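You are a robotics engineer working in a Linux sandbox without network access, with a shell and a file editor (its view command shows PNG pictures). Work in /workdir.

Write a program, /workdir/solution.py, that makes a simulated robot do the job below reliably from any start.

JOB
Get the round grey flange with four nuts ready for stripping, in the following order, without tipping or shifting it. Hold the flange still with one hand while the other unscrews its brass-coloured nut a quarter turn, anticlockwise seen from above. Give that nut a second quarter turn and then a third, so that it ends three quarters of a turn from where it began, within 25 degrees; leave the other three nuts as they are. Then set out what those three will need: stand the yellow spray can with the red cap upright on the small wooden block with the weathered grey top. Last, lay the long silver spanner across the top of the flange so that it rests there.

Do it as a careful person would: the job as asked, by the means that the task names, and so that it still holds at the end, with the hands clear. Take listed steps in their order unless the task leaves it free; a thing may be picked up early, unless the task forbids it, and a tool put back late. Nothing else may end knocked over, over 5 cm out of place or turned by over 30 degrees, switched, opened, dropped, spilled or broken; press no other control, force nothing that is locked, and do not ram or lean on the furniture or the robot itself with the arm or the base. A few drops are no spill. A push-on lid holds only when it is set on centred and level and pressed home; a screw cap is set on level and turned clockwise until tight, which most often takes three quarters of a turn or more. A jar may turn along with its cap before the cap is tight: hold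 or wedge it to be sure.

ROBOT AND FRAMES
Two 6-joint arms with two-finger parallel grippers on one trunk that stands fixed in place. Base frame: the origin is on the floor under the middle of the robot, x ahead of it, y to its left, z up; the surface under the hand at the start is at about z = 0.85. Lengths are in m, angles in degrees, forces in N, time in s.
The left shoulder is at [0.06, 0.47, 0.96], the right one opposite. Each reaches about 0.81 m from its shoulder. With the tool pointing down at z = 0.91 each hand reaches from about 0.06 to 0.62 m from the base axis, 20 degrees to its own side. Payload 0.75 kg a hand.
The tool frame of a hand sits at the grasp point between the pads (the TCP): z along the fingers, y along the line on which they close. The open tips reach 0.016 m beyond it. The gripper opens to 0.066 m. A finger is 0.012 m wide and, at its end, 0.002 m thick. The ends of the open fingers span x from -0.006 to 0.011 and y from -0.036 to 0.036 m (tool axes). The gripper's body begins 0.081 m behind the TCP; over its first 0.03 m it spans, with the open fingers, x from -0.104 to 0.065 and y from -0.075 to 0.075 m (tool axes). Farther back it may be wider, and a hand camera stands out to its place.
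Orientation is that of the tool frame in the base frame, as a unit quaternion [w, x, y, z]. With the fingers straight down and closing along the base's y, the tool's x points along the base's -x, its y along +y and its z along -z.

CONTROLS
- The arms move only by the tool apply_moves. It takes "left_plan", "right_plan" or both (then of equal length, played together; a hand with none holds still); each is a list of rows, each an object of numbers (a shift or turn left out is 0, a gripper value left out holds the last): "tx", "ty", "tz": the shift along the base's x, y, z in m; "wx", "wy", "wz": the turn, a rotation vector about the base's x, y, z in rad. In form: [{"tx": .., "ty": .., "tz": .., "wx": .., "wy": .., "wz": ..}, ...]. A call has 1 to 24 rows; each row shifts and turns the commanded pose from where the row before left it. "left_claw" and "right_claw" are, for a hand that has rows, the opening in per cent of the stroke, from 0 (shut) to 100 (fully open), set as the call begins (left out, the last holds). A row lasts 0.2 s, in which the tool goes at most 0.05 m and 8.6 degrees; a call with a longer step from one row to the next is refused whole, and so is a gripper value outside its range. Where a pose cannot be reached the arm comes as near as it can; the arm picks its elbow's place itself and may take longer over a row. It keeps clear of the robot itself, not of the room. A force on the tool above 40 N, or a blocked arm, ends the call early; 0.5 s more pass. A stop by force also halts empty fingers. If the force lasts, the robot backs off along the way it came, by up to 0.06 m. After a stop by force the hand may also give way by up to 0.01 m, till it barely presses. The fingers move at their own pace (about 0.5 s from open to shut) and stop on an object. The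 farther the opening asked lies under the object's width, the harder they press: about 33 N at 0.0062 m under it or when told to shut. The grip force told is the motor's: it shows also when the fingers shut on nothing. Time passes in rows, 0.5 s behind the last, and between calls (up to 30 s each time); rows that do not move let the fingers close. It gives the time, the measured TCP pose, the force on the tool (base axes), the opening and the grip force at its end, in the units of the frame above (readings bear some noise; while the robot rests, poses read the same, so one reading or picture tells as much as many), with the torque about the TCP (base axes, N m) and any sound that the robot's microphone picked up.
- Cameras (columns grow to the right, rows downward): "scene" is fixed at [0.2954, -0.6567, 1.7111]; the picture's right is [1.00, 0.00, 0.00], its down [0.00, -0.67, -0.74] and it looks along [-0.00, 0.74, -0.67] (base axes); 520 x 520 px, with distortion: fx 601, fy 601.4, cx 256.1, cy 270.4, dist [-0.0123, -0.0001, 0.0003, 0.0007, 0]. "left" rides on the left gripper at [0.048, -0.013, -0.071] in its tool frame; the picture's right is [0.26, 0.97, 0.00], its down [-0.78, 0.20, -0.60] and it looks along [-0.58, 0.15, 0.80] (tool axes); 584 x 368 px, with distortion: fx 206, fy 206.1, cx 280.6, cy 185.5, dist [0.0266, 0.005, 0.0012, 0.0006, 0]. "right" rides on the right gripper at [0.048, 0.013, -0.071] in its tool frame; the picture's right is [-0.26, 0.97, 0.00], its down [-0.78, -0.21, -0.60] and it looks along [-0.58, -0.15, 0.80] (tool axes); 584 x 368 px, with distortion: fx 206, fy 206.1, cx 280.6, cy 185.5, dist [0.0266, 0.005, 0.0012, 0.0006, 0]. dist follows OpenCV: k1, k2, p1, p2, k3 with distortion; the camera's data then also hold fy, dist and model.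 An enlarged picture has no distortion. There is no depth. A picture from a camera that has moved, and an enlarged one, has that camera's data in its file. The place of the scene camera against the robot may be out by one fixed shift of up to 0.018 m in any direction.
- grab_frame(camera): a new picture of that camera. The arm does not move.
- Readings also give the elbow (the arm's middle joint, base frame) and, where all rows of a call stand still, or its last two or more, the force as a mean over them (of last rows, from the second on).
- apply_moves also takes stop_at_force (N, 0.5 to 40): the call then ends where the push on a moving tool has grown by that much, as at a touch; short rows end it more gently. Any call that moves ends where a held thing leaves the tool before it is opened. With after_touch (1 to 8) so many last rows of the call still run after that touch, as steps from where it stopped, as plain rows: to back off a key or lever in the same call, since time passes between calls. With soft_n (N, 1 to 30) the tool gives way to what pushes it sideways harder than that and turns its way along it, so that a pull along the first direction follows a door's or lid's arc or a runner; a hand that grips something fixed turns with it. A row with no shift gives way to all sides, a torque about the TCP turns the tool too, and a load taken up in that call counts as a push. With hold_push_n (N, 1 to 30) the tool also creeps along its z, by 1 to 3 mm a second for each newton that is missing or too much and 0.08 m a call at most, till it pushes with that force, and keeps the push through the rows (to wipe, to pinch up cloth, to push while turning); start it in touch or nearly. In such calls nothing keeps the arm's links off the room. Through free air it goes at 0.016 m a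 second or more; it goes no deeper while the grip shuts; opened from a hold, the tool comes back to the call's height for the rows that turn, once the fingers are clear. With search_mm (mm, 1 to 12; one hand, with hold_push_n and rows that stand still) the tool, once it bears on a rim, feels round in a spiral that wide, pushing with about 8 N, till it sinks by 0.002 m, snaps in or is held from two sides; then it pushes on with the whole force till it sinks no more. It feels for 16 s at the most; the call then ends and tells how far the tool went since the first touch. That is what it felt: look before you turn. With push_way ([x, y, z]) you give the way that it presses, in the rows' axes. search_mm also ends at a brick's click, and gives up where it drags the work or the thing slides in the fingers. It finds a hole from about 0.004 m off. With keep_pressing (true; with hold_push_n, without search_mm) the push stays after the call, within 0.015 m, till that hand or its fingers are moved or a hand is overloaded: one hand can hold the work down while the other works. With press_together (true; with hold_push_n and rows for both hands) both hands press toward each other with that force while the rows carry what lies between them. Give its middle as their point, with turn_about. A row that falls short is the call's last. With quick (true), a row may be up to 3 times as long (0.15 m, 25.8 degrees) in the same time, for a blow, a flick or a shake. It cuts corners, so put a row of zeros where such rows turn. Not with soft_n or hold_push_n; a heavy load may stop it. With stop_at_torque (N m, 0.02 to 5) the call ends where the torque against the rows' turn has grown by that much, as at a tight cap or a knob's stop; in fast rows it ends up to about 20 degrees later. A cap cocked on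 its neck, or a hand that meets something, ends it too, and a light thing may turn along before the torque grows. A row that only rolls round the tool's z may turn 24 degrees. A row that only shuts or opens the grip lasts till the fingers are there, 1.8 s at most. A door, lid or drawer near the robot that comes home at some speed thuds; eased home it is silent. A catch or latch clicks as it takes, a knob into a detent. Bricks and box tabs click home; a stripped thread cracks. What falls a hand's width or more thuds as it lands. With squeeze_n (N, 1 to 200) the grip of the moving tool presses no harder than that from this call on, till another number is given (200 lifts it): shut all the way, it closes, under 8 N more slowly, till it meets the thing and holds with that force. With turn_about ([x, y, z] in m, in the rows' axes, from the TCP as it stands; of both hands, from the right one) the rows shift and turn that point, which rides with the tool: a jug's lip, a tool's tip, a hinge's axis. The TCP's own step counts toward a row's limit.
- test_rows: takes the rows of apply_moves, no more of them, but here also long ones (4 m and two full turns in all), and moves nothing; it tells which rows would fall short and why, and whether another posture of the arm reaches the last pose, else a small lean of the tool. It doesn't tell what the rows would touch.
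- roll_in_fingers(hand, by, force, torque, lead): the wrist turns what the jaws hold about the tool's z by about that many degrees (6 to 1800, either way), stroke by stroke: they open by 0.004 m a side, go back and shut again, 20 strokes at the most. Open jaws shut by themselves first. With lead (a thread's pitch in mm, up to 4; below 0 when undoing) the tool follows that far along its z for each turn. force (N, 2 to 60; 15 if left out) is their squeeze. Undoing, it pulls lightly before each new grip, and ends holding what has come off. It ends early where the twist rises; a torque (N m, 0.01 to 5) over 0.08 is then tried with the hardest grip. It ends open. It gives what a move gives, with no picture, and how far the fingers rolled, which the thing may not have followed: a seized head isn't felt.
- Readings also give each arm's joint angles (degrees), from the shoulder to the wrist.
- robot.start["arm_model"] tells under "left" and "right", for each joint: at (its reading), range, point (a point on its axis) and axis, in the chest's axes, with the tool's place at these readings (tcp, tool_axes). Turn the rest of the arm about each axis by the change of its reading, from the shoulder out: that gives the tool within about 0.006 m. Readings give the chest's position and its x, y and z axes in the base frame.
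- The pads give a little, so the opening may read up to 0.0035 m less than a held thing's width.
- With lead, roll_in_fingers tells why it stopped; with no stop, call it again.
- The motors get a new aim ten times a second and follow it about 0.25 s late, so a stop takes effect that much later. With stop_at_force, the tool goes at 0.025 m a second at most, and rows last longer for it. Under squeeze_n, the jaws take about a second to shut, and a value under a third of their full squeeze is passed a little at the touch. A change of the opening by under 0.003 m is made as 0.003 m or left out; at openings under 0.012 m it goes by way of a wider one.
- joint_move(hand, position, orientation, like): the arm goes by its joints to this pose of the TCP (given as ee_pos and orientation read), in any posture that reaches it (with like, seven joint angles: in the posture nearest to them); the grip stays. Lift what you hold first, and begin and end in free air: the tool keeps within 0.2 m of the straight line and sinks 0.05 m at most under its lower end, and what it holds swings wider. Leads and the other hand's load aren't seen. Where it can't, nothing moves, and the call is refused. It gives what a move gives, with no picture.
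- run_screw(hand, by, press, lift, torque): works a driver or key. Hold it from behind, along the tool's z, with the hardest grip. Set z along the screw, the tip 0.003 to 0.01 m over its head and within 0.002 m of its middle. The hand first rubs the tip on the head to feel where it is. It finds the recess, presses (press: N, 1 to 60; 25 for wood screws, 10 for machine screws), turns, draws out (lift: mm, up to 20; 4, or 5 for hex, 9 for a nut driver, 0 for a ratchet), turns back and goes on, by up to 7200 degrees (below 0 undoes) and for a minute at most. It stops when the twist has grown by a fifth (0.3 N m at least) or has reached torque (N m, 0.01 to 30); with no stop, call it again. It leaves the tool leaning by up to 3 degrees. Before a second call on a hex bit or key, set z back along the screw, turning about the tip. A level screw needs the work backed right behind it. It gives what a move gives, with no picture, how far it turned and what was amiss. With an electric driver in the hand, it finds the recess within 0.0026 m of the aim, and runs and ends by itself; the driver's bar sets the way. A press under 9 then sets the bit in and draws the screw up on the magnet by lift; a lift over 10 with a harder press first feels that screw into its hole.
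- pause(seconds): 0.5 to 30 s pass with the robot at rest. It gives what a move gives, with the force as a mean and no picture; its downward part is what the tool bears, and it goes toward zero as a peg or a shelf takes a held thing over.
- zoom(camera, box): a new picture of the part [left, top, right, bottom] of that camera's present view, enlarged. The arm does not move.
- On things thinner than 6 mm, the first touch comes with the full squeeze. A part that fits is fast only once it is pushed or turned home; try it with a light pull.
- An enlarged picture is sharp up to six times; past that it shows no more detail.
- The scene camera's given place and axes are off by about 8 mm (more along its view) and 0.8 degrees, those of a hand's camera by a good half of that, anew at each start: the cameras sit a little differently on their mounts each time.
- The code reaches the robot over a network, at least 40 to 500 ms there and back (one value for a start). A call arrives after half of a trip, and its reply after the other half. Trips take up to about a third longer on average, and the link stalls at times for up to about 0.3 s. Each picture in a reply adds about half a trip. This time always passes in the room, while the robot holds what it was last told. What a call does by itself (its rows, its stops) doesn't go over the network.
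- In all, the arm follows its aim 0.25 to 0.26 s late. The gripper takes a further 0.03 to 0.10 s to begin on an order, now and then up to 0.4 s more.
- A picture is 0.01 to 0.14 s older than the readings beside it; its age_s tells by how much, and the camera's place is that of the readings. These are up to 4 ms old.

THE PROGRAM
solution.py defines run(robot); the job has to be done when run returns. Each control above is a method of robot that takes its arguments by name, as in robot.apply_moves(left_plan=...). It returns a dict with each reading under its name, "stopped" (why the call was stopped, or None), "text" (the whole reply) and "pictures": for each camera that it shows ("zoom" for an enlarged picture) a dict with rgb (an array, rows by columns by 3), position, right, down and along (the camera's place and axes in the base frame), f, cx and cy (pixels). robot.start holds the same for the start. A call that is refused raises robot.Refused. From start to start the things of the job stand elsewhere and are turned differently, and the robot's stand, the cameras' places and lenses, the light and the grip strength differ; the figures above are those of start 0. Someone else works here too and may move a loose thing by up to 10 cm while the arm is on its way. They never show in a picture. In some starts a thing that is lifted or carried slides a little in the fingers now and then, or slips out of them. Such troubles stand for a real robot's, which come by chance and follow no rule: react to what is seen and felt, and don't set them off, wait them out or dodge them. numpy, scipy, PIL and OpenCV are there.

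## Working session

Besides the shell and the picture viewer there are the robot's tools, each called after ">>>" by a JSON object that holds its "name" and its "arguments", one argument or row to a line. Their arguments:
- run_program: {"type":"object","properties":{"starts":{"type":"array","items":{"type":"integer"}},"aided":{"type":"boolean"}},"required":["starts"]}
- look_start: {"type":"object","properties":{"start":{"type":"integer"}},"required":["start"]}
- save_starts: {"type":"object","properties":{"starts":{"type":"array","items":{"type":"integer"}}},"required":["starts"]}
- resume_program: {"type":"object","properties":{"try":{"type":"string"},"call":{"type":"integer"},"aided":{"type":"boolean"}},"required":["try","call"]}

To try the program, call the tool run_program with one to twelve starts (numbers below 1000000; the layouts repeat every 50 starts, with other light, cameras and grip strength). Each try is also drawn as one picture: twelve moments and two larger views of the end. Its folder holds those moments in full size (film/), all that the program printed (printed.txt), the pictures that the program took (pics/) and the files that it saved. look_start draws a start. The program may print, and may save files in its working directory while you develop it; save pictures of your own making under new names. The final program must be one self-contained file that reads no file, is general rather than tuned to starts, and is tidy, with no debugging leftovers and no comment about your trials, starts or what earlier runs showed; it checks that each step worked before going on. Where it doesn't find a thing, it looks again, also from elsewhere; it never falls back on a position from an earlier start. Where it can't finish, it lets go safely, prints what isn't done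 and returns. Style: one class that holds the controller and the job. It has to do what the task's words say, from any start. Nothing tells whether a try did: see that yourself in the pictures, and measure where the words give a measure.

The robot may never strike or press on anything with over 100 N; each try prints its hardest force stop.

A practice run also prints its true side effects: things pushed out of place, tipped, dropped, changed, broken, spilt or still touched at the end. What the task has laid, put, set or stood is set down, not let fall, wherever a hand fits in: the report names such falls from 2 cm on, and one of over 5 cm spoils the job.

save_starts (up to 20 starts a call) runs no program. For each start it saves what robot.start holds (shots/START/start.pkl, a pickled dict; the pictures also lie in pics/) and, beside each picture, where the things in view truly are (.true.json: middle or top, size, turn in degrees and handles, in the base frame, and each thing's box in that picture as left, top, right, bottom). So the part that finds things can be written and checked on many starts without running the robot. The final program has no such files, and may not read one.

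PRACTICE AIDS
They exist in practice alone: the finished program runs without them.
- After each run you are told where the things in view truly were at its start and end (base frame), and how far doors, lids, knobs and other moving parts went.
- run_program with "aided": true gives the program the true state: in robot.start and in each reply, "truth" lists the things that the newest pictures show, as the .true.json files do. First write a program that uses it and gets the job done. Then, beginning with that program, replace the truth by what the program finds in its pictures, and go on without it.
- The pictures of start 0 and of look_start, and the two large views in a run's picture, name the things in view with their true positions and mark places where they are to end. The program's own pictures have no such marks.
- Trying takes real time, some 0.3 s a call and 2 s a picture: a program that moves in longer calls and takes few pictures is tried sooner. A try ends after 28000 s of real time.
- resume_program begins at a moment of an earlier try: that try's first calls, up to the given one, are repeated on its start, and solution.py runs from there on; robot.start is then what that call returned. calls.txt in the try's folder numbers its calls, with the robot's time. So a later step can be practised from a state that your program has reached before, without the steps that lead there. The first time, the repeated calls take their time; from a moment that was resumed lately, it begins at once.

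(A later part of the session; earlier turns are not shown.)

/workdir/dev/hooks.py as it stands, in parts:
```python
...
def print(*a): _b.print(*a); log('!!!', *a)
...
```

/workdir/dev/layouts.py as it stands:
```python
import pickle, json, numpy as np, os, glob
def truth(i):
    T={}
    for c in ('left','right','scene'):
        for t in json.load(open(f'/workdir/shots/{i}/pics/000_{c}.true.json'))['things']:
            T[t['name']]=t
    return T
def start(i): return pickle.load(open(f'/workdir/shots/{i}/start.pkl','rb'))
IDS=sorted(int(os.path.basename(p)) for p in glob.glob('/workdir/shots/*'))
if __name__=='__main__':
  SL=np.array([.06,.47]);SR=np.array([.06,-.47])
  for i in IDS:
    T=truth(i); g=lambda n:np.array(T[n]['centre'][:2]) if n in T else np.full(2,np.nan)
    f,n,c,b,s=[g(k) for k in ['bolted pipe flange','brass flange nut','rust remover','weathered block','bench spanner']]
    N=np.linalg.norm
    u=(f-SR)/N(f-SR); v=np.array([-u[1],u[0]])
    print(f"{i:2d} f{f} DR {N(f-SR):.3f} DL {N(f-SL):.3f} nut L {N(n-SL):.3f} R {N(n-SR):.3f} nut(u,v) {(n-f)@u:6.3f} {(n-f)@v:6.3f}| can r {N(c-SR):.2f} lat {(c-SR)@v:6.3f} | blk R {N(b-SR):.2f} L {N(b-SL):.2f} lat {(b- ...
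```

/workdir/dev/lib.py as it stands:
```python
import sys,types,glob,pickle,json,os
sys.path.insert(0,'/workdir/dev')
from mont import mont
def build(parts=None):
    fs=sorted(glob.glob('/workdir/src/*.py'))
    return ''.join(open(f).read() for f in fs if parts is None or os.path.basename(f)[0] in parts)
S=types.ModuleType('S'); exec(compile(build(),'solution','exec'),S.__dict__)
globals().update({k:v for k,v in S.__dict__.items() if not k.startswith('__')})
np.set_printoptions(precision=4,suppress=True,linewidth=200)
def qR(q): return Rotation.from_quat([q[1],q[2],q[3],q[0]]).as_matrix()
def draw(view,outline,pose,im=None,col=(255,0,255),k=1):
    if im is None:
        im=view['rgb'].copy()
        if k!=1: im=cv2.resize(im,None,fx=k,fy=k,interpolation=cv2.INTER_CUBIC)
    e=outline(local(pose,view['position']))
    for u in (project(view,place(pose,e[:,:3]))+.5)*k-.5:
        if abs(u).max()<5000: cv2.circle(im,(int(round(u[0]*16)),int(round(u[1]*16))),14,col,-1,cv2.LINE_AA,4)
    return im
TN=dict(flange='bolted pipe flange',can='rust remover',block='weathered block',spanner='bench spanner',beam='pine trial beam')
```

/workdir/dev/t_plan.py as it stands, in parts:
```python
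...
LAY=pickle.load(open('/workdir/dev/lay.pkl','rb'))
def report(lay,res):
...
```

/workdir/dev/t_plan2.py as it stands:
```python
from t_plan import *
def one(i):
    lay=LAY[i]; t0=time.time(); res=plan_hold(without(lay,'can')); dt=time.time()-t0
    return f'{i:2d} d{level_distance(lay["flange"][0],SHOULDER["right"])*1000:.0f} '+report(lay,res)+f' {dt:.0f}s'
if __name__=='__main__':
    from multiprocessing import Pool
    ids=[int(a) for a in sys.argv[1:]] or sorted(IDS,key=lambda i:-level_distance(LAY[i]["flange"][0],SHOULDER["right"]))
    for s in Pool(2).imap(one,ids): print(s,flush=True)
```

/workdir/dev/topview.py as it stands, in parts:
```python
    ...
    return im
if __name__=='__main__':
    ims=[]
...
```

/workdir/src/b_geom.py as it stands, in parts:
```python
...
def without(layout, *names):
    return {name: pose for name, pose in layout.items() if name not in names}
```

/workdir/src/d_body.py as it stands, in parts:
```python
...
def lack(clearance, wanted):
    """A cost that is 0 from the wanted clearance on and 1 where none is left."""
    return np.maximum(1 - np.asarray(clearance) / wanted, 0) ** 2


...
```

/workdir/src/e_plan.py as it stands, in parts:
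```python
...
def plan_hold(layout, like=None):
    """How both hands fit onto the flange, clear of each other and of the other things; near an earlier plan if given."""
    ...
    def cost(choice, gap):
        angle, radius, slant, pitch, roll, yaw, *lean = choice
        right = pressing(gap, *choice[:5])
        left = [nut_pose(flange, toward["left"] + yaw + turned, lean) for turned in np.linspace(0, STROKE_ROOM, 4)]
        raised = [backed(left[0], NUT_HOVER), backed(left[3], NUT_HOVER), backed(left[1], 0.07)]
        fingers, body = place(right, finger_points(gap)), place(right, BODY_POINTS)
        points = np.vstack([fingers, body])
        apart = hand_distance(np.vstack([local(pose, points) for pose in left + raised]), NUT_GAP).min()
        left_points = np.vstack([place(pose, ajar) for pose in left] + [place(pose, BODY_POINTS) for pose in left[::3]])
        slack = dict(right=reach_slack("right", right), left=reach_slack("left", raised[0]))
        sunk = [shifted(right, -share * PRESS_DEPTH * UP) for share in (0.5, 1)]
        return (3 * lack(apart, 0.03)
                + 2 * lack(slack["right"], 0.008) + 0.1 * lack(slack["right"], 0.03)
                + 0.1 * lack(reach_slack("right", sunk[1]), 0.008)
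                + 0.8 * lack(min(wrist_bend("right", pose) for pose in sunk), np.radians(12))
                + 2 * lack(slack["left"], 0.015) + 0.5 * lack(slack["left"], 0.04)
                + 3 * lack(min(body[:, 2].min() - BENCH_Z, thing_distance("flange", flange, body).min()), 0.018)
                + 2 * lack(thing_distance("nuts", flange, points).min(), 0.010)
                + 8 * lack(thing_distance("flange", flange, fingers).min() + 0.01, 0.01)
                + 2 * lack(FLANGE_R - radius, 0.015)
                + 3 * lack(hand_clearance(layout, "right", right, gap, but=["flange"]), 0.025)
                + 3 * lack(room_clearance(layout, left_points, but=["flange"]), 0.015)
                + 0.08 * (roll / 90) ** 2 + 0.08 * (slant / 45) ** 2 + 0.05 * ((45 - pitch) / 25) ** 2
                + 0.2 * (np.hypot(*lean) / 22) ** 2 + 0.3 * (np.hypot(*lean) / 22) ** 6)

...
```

```bash
cd /workdir && cat > dev/t_plan3.py <<'E'
import t_plan
from t_plan import *
def one(a):
    i,room=a; S.STROKE_ROOM=t_plan.STROKE_ROOM=room
    lay=LAY[i]; t0=time.time(); res=plan_hold(without(lay,'can')); dt=time.time()-t0
    return f'{i:2d} {room} '+report(lay,res)
if __name__=='__main__':
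    from multiprocessing import Pool
    for s in Pool(2).imap(one,[(i,r) for i in (14,26,6) for r in (66.,40.,25.)]): print(s,flush=True)
E
OMP_NUM_THREADS=1 python3 dev/t_plan3.py; OMP_NUM_THREADS=1 python3 dev/topview.py 14
```

```text
14 66.0 cost  2.35 gap 62 r 0.064 slant -31 pitch 22 roll -20 slack   9 bend 37 bench 17 beam  21 blk  56 can  -7 nuts 15 hands   6 | yaw -116 lean 18 slack 25
14 40.0 cost  2.01 gap  0 r 0.066 slant -18 pitch 25 roll -40 slack   9 bend 26 bench 16 beam  29 blk  53 can -10 nuts 16 hands  10 | yaw  -46 lean 18 slack 21
14 25.0 cost  1.83 gap  0 r 0.065 slant -17 pitch 25 roll -38 slack   9 bend 24 bench 16 beam  28 blk  54 can -13 nuts 15 hands  12 | yaw  -37 lean 18 slack 21
26 66.0 cost  1.18 gap  0 r 0.063 slant   2 pitch 34 roll  67 slack   8 bend 26 bench 26 beam  14 blk  14 can  12 nuts  9 hands  24 | yaw  -11 lean 19 slack 24
26 40.0 cost  1.14 gap  0 r 0.062 slant   7 pitch 33 roll -25 slack   8 bend 26 bench 28 beam  13 blk  13 can   6 nuts 10 hands  28 | yaw  -10 lean 17 slack 26
26 25.0 cost  1.11 gap 62 r 0.062 slant -14 pitch 27 roll -44 slack   8 bend 24 bench 40 beam  15 blk  15 can  30 nuts  9 hands  27 | yaw -110 lean 20 slack 24
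 6 66.0 cost  2.78 gap  0 r 0.068 slant -22 pitch 40 roll  11 slack  30 bend 35 bench 43 beam  14 blk  14 can  47 nuts 20 hands  10 | yaw  -52 lean 23 slack 41
 6 40.0 cost  2.19 gap  0 r 0.066 slant -13 pitch 46 roll  54 slack  30 bend 35 bench 53 beam  18 blk  18 can  35 nuts  9 hands  10 | yaw -146 lean 19 slack 39
 6 25.0 cost  2.02 gap  0 r 0.065 slant -14 pitch 46 roll  53 slack  27 bend 36 bench 53 beam  18 blk  18 can  36 nuts  9 hands  11 | yaw -137 lean 20 slack 51
```

View /workdir/dev/m.png

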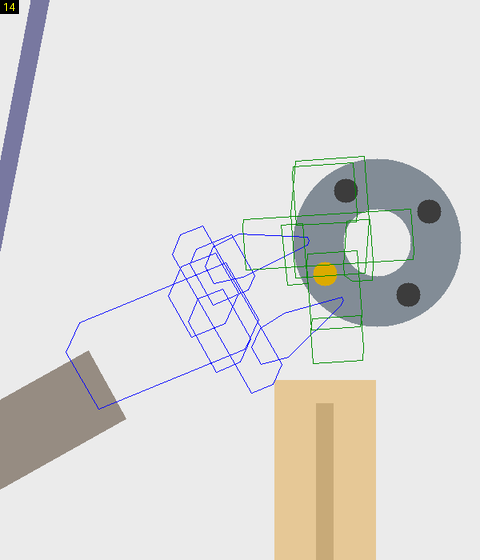

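```bash
cd /workdir && grep -h "plan_hold\|hold miss" runs/013_start14/log.txt runs/013_start6/log.txt runs/013_start7/log.txt | cut -c1-150; grep -c "stopped in row" runs/013_start{14,6,7}/log.txt; python3 - <<'E'
def sub(f,a,b):
    s=open(f).read(); assert s.count(a)==1,(f,a,s.count(a)); open(f,'w').write(s.replace(a,b))
sub('src/e_plan.py','return (3 * lack(apart, 0.03)\n','return (1.5 * lack(apart, 0.03) + 8 * lack(apart, 0.015)\n')
E
OMP_NUM_THREADS=1 python3 dev/t_plan2.py 14 6 7 29 10 17 22 4| cut -c1-200
```

```text
  > plan_hold () -> (2.233, ([67.9 -43.3 47.5] yaw 73.0 tilt 114.3), 0, [-18.6102   2.6786], -60.19)
  > plan_hold () -> (4.987, ([83.1 -0.4 63.8] yaw 54.0 tilt 104.3), 0.062, [-16.5633  -2.812 ], -65.04)
  = hold miss [1.6 2.1 0.3] tip r [68.7 -0.1] slack [14.2]
  > plan_hold () -> (2.493, ([63.3 42.1 50.6] yaw -22.0 tilt 131.2), 0, [-20.2332  10.0693], -55.85)
  = hold miss [3.1 3.4 1.6] tip r [67.8 1.4] slack [28.6]
  > plan_hold () -> (0.9804, ([50.3 -58.0 47.4] yaw 45.0 tilt 114.6), 0, [-16.1542   3.4992], -167)
  = hold miss [0.5 2.3 -0.1] tip r [65.0 -0.4] slack [20.0]
runs/013_start14/log.txt:0
runs/013_start6/log.txt:0
runs/013_start7/log.txt:0
14 d808 cost  2.38 gap  0 r 0.069 slant -35 pitch 25 roll  41 slack  11 bend 44 bench 16 beam  17 blk  52 can -11 nuts 10 hands  12 | yaw -158 lean 21 slack 32 74s
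 6 d779 cost  2.47 gap 62 r 0.066 slant -27 pitch 16 roll 109 slack  50 bend 35 bench 16 beam  10 blk  10 can  58 nuts 14 hands  11 | yaw -124 lean 20 slack 37 75s
 7 d768 cost  0.80 gap  0 r 0.063 slant -32 pitch 24 roll -45 slack  17 bend 41 bench 17 beam  64 blk  59 can 151 nuts 22 hands  17 | yaw -167 lean 17 slack 20 73s
29 d790 cost  0.52 gap  0 r 0.061 slant -27 pitch 25 roll  46 slack  27 bend 33 bench 17 beam  48 blk  92 can 120 nuts 10 hands  22 | yaw  -45 lean 17 slack 20 13s
10 d799 cost  0.39 gap  0 r 0.062 slant -26 pitch 25 roll  -2 slack  17 bend 33 bench 17 beam  45 blk  25 can 163 nuts 11 hands  23 | yaw  -33 lean 16 slack 28 12s
17 d747 cost  1.13 gap 62 r 0.063 slant -41 pitch 19 roll  30 slack   8 bend 53 bench 17 beam 121 blk  21 can 135 nuts 10 hands  19 | yaw  -63 lean 21 slack 13 73s
22 d736 cost  0.29 gap  0 r 0.062 slant -41 pitch 27 roll -14 slack  13 bend 52 bench 18 beam 141 blk 141 can  74 nuts 18 hands  23 | yaw  -70 lean 10 slack 47 12s
 4 d753 cost  0.23 gap  0 r 0.061 slant -40 pitch 25 roll  47 slack  25 bend 49 bench 18 beam 111 blk  95 can 210 nuts 15 hands  26 | yaw  -63 lean 12 slack 41 13s
```

```bash
cd /workdir && wc -l src/*.py && cat dev/mk.py dev/full.py && cat src/a_head.py src/b_geom.py
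```

```text
   40 src/a_head.py
   97 src/b_geom.py
  430 src/c_vision.py
  167 src/d_body.py
  144 src/e_plan.py
  648 src/f_job.py
 1526 total
import sys,glob
src=''.join(open(f).read() for f in sorted(glob.glob('/workdir/src/*.py')))
if sys.argv[1]!='final': src+=open('/workdir/dev/hooks.py').read()+open('/workdir/dev/'+sys.argv[1]).read()
compile(src,'solution.py','exec'); open('/workdir/solution.py','w').write(src)
def run(robot):
    dev_job(robot).run()
"""Ready a bolted flange for stripping.

The right hand holds the flange down while the left turns the brass nut by three
quarter turns. Then the spray can is stood on the block and the spanner is laid
across the flange.

The scene camera gives the layout. The arms' readings are off by millimetres and
degrees, so each hand looks at a thing with its own camera before it touches it
and aims at the thing as it appears in that arm's own readings.

A pose is a pair (position, rotation matrix) in the base frame. A thing's pose has
its origin on the bench under its middle. Angles are in degrees.
"""
from collections import namedtuple
from itertools import product

import cv2
import numpy as np
from scipy.ndimage import gaussian_filter1d
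from scipy.optimize import differential_evolution
from scipy.spatial.transform import Rotation

UP = np.array([0.0, 0.0, 1.0])
BENCH_Z = 0.85

# The things of the job (m). The flange's x axis points at the brass nut.
FLANGE_R, BORE_R, FLANGE_H, BOLT_R = 0.075, 0.030, 0.034, 0.054
NUT_FLATS, BRASS_TOP, STUD_R, STUD_TOP = 0.019, 0.0513, 0.0053, 0.056
CAN_R, CAN_H, CAP_R = 0.0312, 0.235, 0.0278
BLOCK = (0.150, 0.070, 0.040)
BEAM, NAIL_TOP = (0.420, 0.090, 0.070), 0.102
SPANNER_L, SPANNER_W, SPANNER_H = 0.268, 0.0147, 0.0065
TOP = dict(flange=FLANGE_H, block=BLOCK[2], beam=BEAM[2], spanner=SPANNER_H, can=CAN_H)

# The robot (m).
HANDS = ("left", "right")
SHOULDER = dict(left=np.array([0.06, 0.47, 0.96]), right=np.array([0.06, -0.47, 0.96]))
UPPER_ARM, FOREARM, WRIST_TO_TCP = 0.3059, 0.300, 0.1997
MAX_DROOP, MAX_WRIST_BEND = np.radians([81.3, 118.0])
FULL_GAP, TIP_Z = 0.066, 0.0156


# ------------------------------------------------------------------ geometry

def turn(axis, degrees):
    """Rotation matrix of a turn about a unit axis."""
    return Rotation.from_rotvec(np.radians(degrees) * np.asarray(axis, float)).as_matrix()


def rotvec(matrix):
    return Rotation.from_matrix(matrix).as_rotvec()


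def swing_between(a, b):
    """Rotation vector of the shortest turn from one unit vector to another."""
    axis = np.cross(a, b)
    sine = np.linalg.norm(axis)
    return axis * np.arctan2(sine, a @ b) / max(sine, 1e-12)


def heading(vector):
    return float(np.degrees(np.arctan2(vector[1], vector[0])))


def azimuth(hand, point):
    """The heading of a point from a hand's shoulder."""
    return heading(np.asarray(point)[:2] - SHOULDER[hand][:2])


def bearing(degrees):
    """Level unit vector with this heading."""
    return np.array([np.cos(np.radians(degrees)), np.sin(np.radians(degrees)), 0.0])


def wrap(degrees, period=360.0):
    return (degrees + period / 2) % period - period / 2


def level_distance(a, b):
    return float(np.hypot(a[0] - b[0], a[1] - b[1]))


def tool_axes(yaw, pitch, roll=0.0):
    """Tool orientation; the fingers point level at pitch 0 and straight down at 90."""
    down = np.diag([-1.0, 1.0, -1.0])
    return turn(UP, yaw) @ turn([0, 1, 0], pitch - 90) @ down @ turn(UP, roll)


def on_bench(x, y, yaw=0.0):
    return np.array([x, y, BENCH_Z]), turn(UP, yaw)


def place(pose, points):
    """Points given in a pose's own frame, in the frame that the pose is given in."""
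    return pose[0] + np.asarray(points, float) @ pose[1].T


def local(pose, points):
    return (np.asarray(points, float) - pose[0]) @ pose[1]


def yaw_of(pose):
    return heading(pose[1][:, 0])


def tilt_of(pose):
    return float(np.degrees(np.arccos(np.clip(pose[1][2, 2], -1, 1))))


def slope_of(pose):
    """How steeply a pose's x axis rises."""
    return float(np.degrees(np.arcsin(np.clip(pose[1][2, 0], -1, 1))))


def compose(outer, inner):
    return place(outer, inner[0]), outer[1] @ inner[1]


def relative(frame, pose):
    return local(frame, pose[0]), frame[1].T @ pose[1]


def inverse(pose):
    return relative(pose, (np.zeros(3), np.eye(3)))


def shifted(pose, by):
    return pose[0] + by, pose[1]


def backed(pose, by):
    """A hand's pose drawn back along its fingers."""
    return shifted(pose, -by * pose[1][:, 2])


def without(layout, *names):
    return {name: pose for name, pose in layout.items() if name not in names}
```

```bash
cd /workdir && cat src/d_body.py src/e_plan.py
```

```text
# ------------------------------------------------- the robot's body in the room

def finger_corners(side, gap):
    """Corners of one finger's hull in the tool frame: four at the tip, the middle and the root."""
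    y = gap / 2 + np.array([0, 0.003, 0.003, 0, 0.003, 0.022, 0.021, 0.003, 0.004, 0.022, 0.022, 0.004])
    x = [0.0085, 0.0085, -0.0015, -0.0015, 0.030, 0.030, -0.029, -0.029, 0.02, 0.02, -0.02, -0.02]
    z = [TIP_Z] * 4 + [-0.045, -0.045, -0.052, -0.052] + [-0.076] * 4
    return np.c_[x, side * y, z]


def finger_tips(gap):
    return np.vstack([finger_corners(side, gap)[:4] for side in (1, -1)])


def finger_points(gap):
    hulls = [finger_corners(side, gap) for side in (1, -1)]
    return np.vstack([c[:4] + t * (c[4:8] - c[:4]) for c in hulls for t in np.linspace(0, 1, 6)] + [c[8:] for c in hulls])


# Rail, wrist, hand camera and the two parts of the camera block: low and high corners in the tool frame.
BODY_BOXES = np.array([[(-0.020, -0.075, -0.098), (0.020, 0.075, -0.075)],
                       [(-0.031, -0.031, -0.230), (0.029, 0.031, -0.078)],
                       [(0.020, -0.027, -0.097), (0.067, 0.027, -0.072)],
                       [(-0.090, -0.022, -0.142), (-0.030, 0.022, -0.107)],
                       [(-0.118, -0.022, -0.133), (-0.088, 0.022, -0.096)]])


def box_surface(low, high, spacing=0.02):
    axes = [np.linspace(a, b, int((b - a) / spacing) + 2) for a, b in zip(low, high)]
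    grid = np.stack(np.meshgrid(*axes), -1).reshape(-1, 3)
    return grid[(np.isclose(grid, low) | np.isclose(grid, high)).any(axis=1)]


BODY_POINTS = np.vstack([box_surface(*box) for box in BODY_BOXES])


def box_distance(points, low, high):
    beyond = np.maximum(low - points, points - high)
    return np.linalg.norm(np.maximum(beyond, 0), axis=-1) + np.minimum(beyond.max(axis=-1), 0)


def post_distance(points, radius, height):
    radial, above = np.hypot(points[..., 0], points[..., 1]) - radius, points[..., 2] - height
    return np.hypot(np.maximum(radial, 0), np.maximum(above, 0)) + np.minimum(np.maximum(radial, above), 0)


def hand_distance(points, gap):
    """Distance to a hand from points given in its tool frame."""
    taper = ramp(points[:, 2:], TIP_Z, -0.045)
    high = [0.0085, gap / 2 + 0.003, TIP_Z] + taper * [0.022, 0.019, 0]
    low = [-0.0015, -gap / 2 - 0.003, -0.076] - taper * [0.028, 0.019, 0]
    return np.min([0.92 * box_distance(points, low, high)] + [box_distance(points, *box) for box in BODY_BOXES], axis=0)


def thing_distance(name, pose, points):
    """Distance from points in the room to one thing, to the flange's nuts or to the other hand."""
    p = local(pose, points)
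    if name == "hand":
        return hand_distance(p, FULL_GAP)
    if name == "nuts":
        return np.min([post_distance(p - BOLT_R * bearing(a), 0.012, STUD_TOP) for a in (0, 90, 180, 270)], axis=0)
    if name in ("flange", "can"):
        return post_distance(p, FLANGE_R if name == "flange" else CAN_R, TOP[name])
    sizes = dict(block=[BLOCK], beam=[BEAM, (BEAM[0] - 0.04, 0.015, NAIL_TOP)], spanner=[(SPANNER_L, 0.04, SPANNER_H)])
    return np.min([box_distance(p, (-x / 2, -y / 2, -1), (x / 2, y / 2, z)) for x, y, z in sizes[name]], axis=0)


def room_clearance(layout, points, but=()):
    """The least distance from points to the things of a layout."""
    return min([thing_distance(name, pose, points).min() for name, pose in layout.items() if name not in but] + [1.0])


def reach_slack(hand, pose):
    """How much farther out the wrist could go at this height."""
    wrist = pose[0] - WRIST_TO_TCP * pose[1][:, 2] - SHOULDER[hand]
    lowest_elbow = UPPER_ARM * np.cos(MAX_DROOP)
    if wrist[2] > (UPPER_ARM + FOREARM) * np.cos(MAX_DROOP):
        farthest = np.sqrt(max((UPPER_ARM + FOREARM) ** 2 - wrist[2] ** 2, 0))
    else:
        farthest = UPPER_ARM * np.sin(MAX_DROOP) + np.sqrt(max(FOREARM ** 2 - (wrist[2] - lowest_elbow) ** 2, 0))
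    return farthest - np.hypot(wrist[0], wrist[1])


def elbow_and_wrist(hand, pose):
    wrist = pose[0] - WRIST_TO_TCP * pose[1][:, 2] - SHOULDER[hand]
    span = np.linalg.norm(wrist)
    bend = np.arccos(np.clip((UPPER_ARM ** 2 + span ** 2 - FOREARM ** 2) / (2 * UPPER_ARM * span), -1, 1))
    droop = np.arccos(wrist[2] / span) - bend
    elbow = UPPER_ARM * (np.sin(droop) * bearing(heading(wrist)) + np.cos(droop) * UP)
    return SHOULDER[hand] + elbow, SHOULDER[hand] + wrist


def wrist_bend(hand, pose):
    elbow, wrist = elbow_and_wrist(hand, pose)
    return np.arccos(np.clip((wrist - elbow) @ pose[1][:, 2] / np.linalg.norm(wrist - elbow), -1, 1))


def within_reach(hand, pose, slack=0.02):
    """The pose, drawn toward the shoulder as far as the arm's length and the wrist's bend demand."""
    inward = -bearing(azimuth(hand, pose[0]))
    pose = shifted(pose, max(slack - reach_slack(hand, pose), 0) * inward)
    while level_distance(pose[0], SHOULDER[hand]) > 0.25 and wrist_bend(hand, pose) > MAX_WRIST_BEND:
        pose = shifted(pose, 0.01 * inward)
    return pose


def arm_hulls(hand, pose, gap):
    """Corners of the convex parts of a hand and its forearm: the fingers first."""
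    parts = [finger_corners(side, gap) for side in (1, -1)] + [list(product(*box.T)) for box in BODY_BOXES]
    cube = np.array(list(product((-0.03, 0.03), repeat=3)))
    return [place(pose, part) for part in parts] + [np.vstack([joint + cube for joint in elbow_and_wrist(hand, pose)])]


def arm_coordinates(hand, pose):
    """A pose as heading, distance and height from the shoulder, swing from upright, and roll."""
    toward = azimuth(hand, pose[0])
    axes = turn(UP, -toward) @ pose[1]
    swing = swing_between(-UP, axes[:, 2])
    roll = heading(-Rotation.from_rotvec(-swing).apply(axes[:, 0]))
    return np.array([toward, level_distance(pose[0], SHOULDER[hand]), pose[0][2], swing[0], swing[1], roll])


def arm_pose(hand, coordinates):
    toward, distance, height, *swing, roll = coordinates
    position = SHOULDER[hand] * [1, 1, 0] + distance * bearing(toward) + height * UP
    return position, turn(UP, toward) @ Rotation.from_rotvec([*swing, 0]).as_matrix() @ tool_axes(roll, 90)


def arm_clearance(layout, hand, pose, but=()):
    """The least distance from the forearm and elbow to the things of a layout."""
    elbow, wrist = elbow_and_wrist(hand, pose)
    forearm = np.linspace(elbow, wrist, 12)
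    return min(room_clearance(layout, forearm, but) - 0.035, room_clearance(layout, elbow[None], but) - 0.055)


def hand_clearance(layout, hand, pose, gap, but=()):
    """The least distance from a hand and its arm to the things of a layout."""
    points = place(pose, np.vstack([finger_points(gap), BODY_POINTS]))
    return min(room_clearance(layout, points, but), arm_clearance(layout, hand, pose, but))


def lack(clearance, wanted):
    """A cost that is 0 from the wanted clearance on and 1 where none is left."""
    return np.maximum(1 - np.asarray(clearance) / wanted, 0) ** 2


def route(layout, hand, start, goal, gap, load=None, lowest=0.0):
    """Poses from start to goal: up, round the shoulder and down, as low as the things allow.

    load holds points of what the hand carries, in its tool frame.
    """
    def clearance(pose):
        carried = 1.0 if load is None else room_clearance(layout, place(pose, load))
        return min(hand_clearance(layout, hand, pose, gap), carried)

    a, b = arm_coordinates(hand, start), arm_coordinates(hand, goal)
    wanted = min(0.035, clearance(start) - 0.002, clearance(goal) - 0.002)
    choices = []
    for cruise in np.arange(max(min(a[2], b[2], 1.2), lowest), 1.29, 0.03):
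        over = [np.r_[end[:2], max(end[2], cruise), end[3:]] for end in (a, b)]
        across = [within_reach(hand, arm_pose(hand, c)) for c in np.linspace(*over, 11)]
        choices.append((min(map(clearance, across)), across))
        if choices[-1][0] >= wanted:
            break
    return max(choices, key=lambda choice: choice[0])[1] + [goal]


# ------------------------------------------------------------------ planning

NUT_GAP, NUT_HOVER, STROKE_ROOM = 0.034, 0.030, 66.0
PRESS_DEPTH = 0.03  # how far below a surface the soft arm aims when it presses on it
SPANNER_GAP, CAP_GRIP_Z = 0.040, 0.212
SPANNER_POINTS = np.array([(x, y * (1 if abs(x) > 0.09 else 0.4), 0)
                           for x in np.linspace(-0.5, 0.5, 13) * SPANNER_L for y in (-0.019, 0.019)])
LOAD_POINTS = dict(can=CAN_POINTS, spanner=SPANNER_POINTS)
WIDE_GAP = 0.062

# The right hand's pose in the flange's frame and its opening, the left hand's lean and the yaw from
# which it has room to turn, and the optimiser's figures from which these follow.
Hold = namedtuple("Hold", "cost pose gap lean yaw choice")


def nut_pose(flange, yaw, lean):
    """The left hand round the brass nut, leaning by a level rotation vector (degrees)."""
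    axes = Rotation.from_rotvec([*lean, 0], degrees=True).as_matrix() @ tool_axes(yaw, 90)
    return place(flange, [BOLT_R, 0, FLANGE_H + 0.0125]) - axes[:, 2] * (TIP_Z - 0.0035), axes


def press_pose(spot, yaw, pitch, roll=0.0, gap=0.0):
    """A hand with the lowest corner of its fingertips on a spot."""
    axes = tool_axes(yaw, pitch, roll)
    tips = finger_tips(gap) @ axes.T
    weights = np.exp((tips[:, 2].min() - tips[:, 2]) / 0.001)
    return spot - weights @ tips / weights.sum(), axes


def cap_pose(foot, pitch):
    """The right hand round the cap of a can whose foot is here."""
    return foot + CAP_GRIP_Z * UP, tool_axes(azimuth("right", foot), pitch)


def plan_hold(layout, like=None):
    """How both hands fit onto the flange, clear of each other and of the other things; near an earlier plan if given."""
    flange, ajar = layout["flange"], finger_points(NUT_GAP)
    toward = {hand: azimuth(hand, flange[0]) for hand in HANDS}

    def pressing(gap, angle, radius, slant, pitch, roll):
        spot = flange[0] - radius * bearing(toward["right"] + angle) + FLANGE_H * UP
        return press_pose(spot, toward["right"] + slant, pitch, roll, gap)

    def cost(choice, gap):
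        angle, radius, slant, pitch, roll, yaw, *lean = choice
        right = pressing(gap, *choice[:5])
        left = [nut_pose(flange, toward["left"] + yaw + turned, lean) for turned in np.linspace(0, STROKE_ROOM, 4)]
        raised = [backed(left[0], NUT_HOVER), backed(left[3], NUT_HOVER), backed(left[1], 0.07)]
        fingers, body = place(right, finger_points(gap)), place(right, BODY_POINTS)
        points = np.vstack([fingers, body])
        apart = hand_distance(np.vstack([local(pose, points) for pose in left + raised]), NUT_GAP).min()
        left_points = np.vstack([place(pose, ajar) for pose in left] + [place(pose, BODY_POINTS) for pose in left[::3]])
        slack = dict(right=reach_slack("right", right), left=reach_slack("left", raised[0]))
        sunk = [shifted(right, -share * PRESS_DEPTH * UP) for share in (0.5, 1)]
        return (1.5 * lack(apart, 0.03) + 8 * lack(apart, 0.015)
                + 2 * lack(slack["right"], 0.008) + 0.1 * lack(slack["right"], 0.03)
                + 0.1 * lack(reach_slack("right", sunk[1]), 0.008)
                + 0.8 * lack(min(wrist_bend("right", pose) for pose in sunk), np.radians(12))
                + 2 * lack(slack["left"], 0.015) + 0.5 * lack(slack["left"], 0.04)
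                + 3 * lack(min(body[:, 2].min() - BENCH_Z, thing_distance("flange", flange, body).min()), 0.018)
                + 2 * lack(thing_distance("nuts", flange, points).min(), 0.010)
                + 8 * lack(thing_distance("flange", flange, fingers).min() + 0.01, 0.01)
                + 2 * lack(FLANGE_R - radius, 0.015)
                + 3 * lack(hand_clearance(layout, "right", right, gap, but=["flange"]), 0.025)
                + 3 * lack(room_clearance(layout, left_points, but=["flange"]), 0.015)
                + 0.08 * (roll / 90) ** 2 + 0.08 * (slant / 45) ** 2 + 0.05 * ((45 - pitch) / 25) ** 2
                + 0.2 * (np.hypot(*lean) / 22) ** 2 + 0.3 * (np.hypot(*lean) / 22) ** 6)

    if like:
        leeway = [6, 0.008, 3, 3, 5, 0.1, 0.1, 0.1]
        ranges = [(like.gap, np.c_[like.choice - leeway, like.choice + leeway])]
    else:
        ranges = 2 * [(gap, [(-130, 130), (0.040, 0.071), (-50, 50), (14, 65), rolls, (-150, 150 - STROKE_ROOM), (-26, 26), (-26, 26)])
                      for gap, rolls in [(0.0, (-100, 100)), (WIDE_GAP, (15, 110)), (WIDE_GAP, (-110, -15))]]
    plans = []
    for seed, (gap, bounds) in enumerate(ranges):
        best = differential_evolution(cost, bounds, args=(gap,), popsize=9, maxiter=25 if like else 60, tol=0, seed=seed,
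                                      mutation=(0.4, 0.9), recombination=0.8, strategy="randtobest1bin", polish=False)
        pose = relative(flange, pressing(gap, *best.x[:5]))
        plans.append(Hold(best.fun, pose, gap, best.x[6:], toward["left"] + best.x[5], best.x))
        if best.fun < 0.6:
            break
    return min(plans, key=lambda plan: plan.cost)


def plan_aside(layout, hold, views):
    """The nearest bare spot of the bench where the can is out of the pressing arm's way, or None."""
    can, others, pressing = layout["can"][0], without(layout, "can"), compose(layout["flange"], hold.pose)
    for distance, way in product(np.arange(0.06, 0.26, 0.02), range(0, 360, 15)):
        spot = can + distance * bearing(way)
        path = np.vstack([foot + CAN_POINTS for foot in np.linspace(can, spot, 5)[1:]])
        footing = [spot + r * bearing(a) for r in (0.02, 0.05) for a in range(0, 360, 30)]
        if (0.30 < level_distance(spot, SHOULDER["right"]) < 0.55 and room_clearance(others, path) > 0.02
                and hand_clearance(dict(can=on_bench(*spot[:2])), "right", pressing, hold.gap) > 0.055
                and bareness(views, footing).min() > 0.5):
            return spot
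    return None


def awkwardness(layout, pose, but):
    """A cost for a pose of the left hand round the spanner that lies near the arm's limits or near things."""
    above, wrist, roll = backed(pose, 0.04), elbow_and_wrist("left", pose)[1], arm_coordinates("left", pose)[5]
    points = place(pose, np.vstack([finger_points(SPANNER_GAP), BODY_POINTS]))
    return (3 * lack(0.03 - level_distance(within_reach("left", above, 0.04)[0], above[0]), 0.03)
            + 3 * lack(170 - abs(roll), 40) + 0.2 * (roll / 120) ** 2
            + 3 * lack(level_distance(wrist, SHOULDER["left"]) - 0.08, 0.08)
            + 3 * lack(hand_clearance(layout, "left", pose, SPANNER_GAP, but), 0.03)
            + 3 * lack(thing_distance("nuts", layout["flange"], points).min(), 0.012))


def plan_places(layout, views, failed):
    """For each way between the nuts, the cost and the pose in the flange's frame that keep the spanner's ends freest.

    failed holds the ways in which it has not come to lie level.
    """
    ends = np.array([[(side * x, y, 0) for x in (0.10, 0.115, 0.13, 0.145) for y in np.linspace(-0.026, 0.026, 5)]
                     for side in (1, -1)])

    def option(way, skew, shift):
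        across = shift * bearing(way + skew) + FLANGE_H * UP, turn(UP, way + skew)
        laid = compose(layout["flange"], across)
        return (4 * lack(room_clearance(layout, place(laid, SPANNER_POINTS), ["flange", "spanner"]), 0.025)
                + 4 * (1 - bareness(views, place(laid, ends)).mean(axis=1)).sum()
                + 0.3 * (skew / 12) ** 2 + 0.4 * (shift / 0.024) ** 2
                + 3 * sum(abs(wrap(way - other, 180)) < 45 for other in failed)), across

    return [min((option(way, skew, shift) for skew in range(-12, 13, 6) for shift in 0.008 * np.arange(-3, 4)),
                key=lambda choice: choice[0]) for way in (45, 135, 225, 315)]


def plan_spanner(layout, views, failed):
    """The left hand's pose in the spanner's frame, and the spanner's in the flange's, that suit picking and laying."""
    raised = bool(layout["spanner"][0][2] > BENCH_Z)
    places, plans = plan_places(layout, views, failed), []
    for along, yaw, pitch in product((0, -0.022, 0.022), (0, 180), (88, 80, 72, 64, 56)):
        grip = press_pose(np.array([along, 0, -0.006 * raised]), yaw, pitch)
        picking = (awkwardness(layout, compose(layout["spanner"], grip), ["spanner"] + ["flange"] * raised)
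                   + 0.5 * ((88 - pitch) / 30) ** 2 + 25 * abs(along))
        for cost, across in places:
            laying = awkwardness(layout, compose(compose(layout["flange"], across), grip), ["flange", "spanner"])
            plans.append((picking + cost + laying, grip, across))
    return min(plans, key=lambda plan: plan[0])[1:]
```

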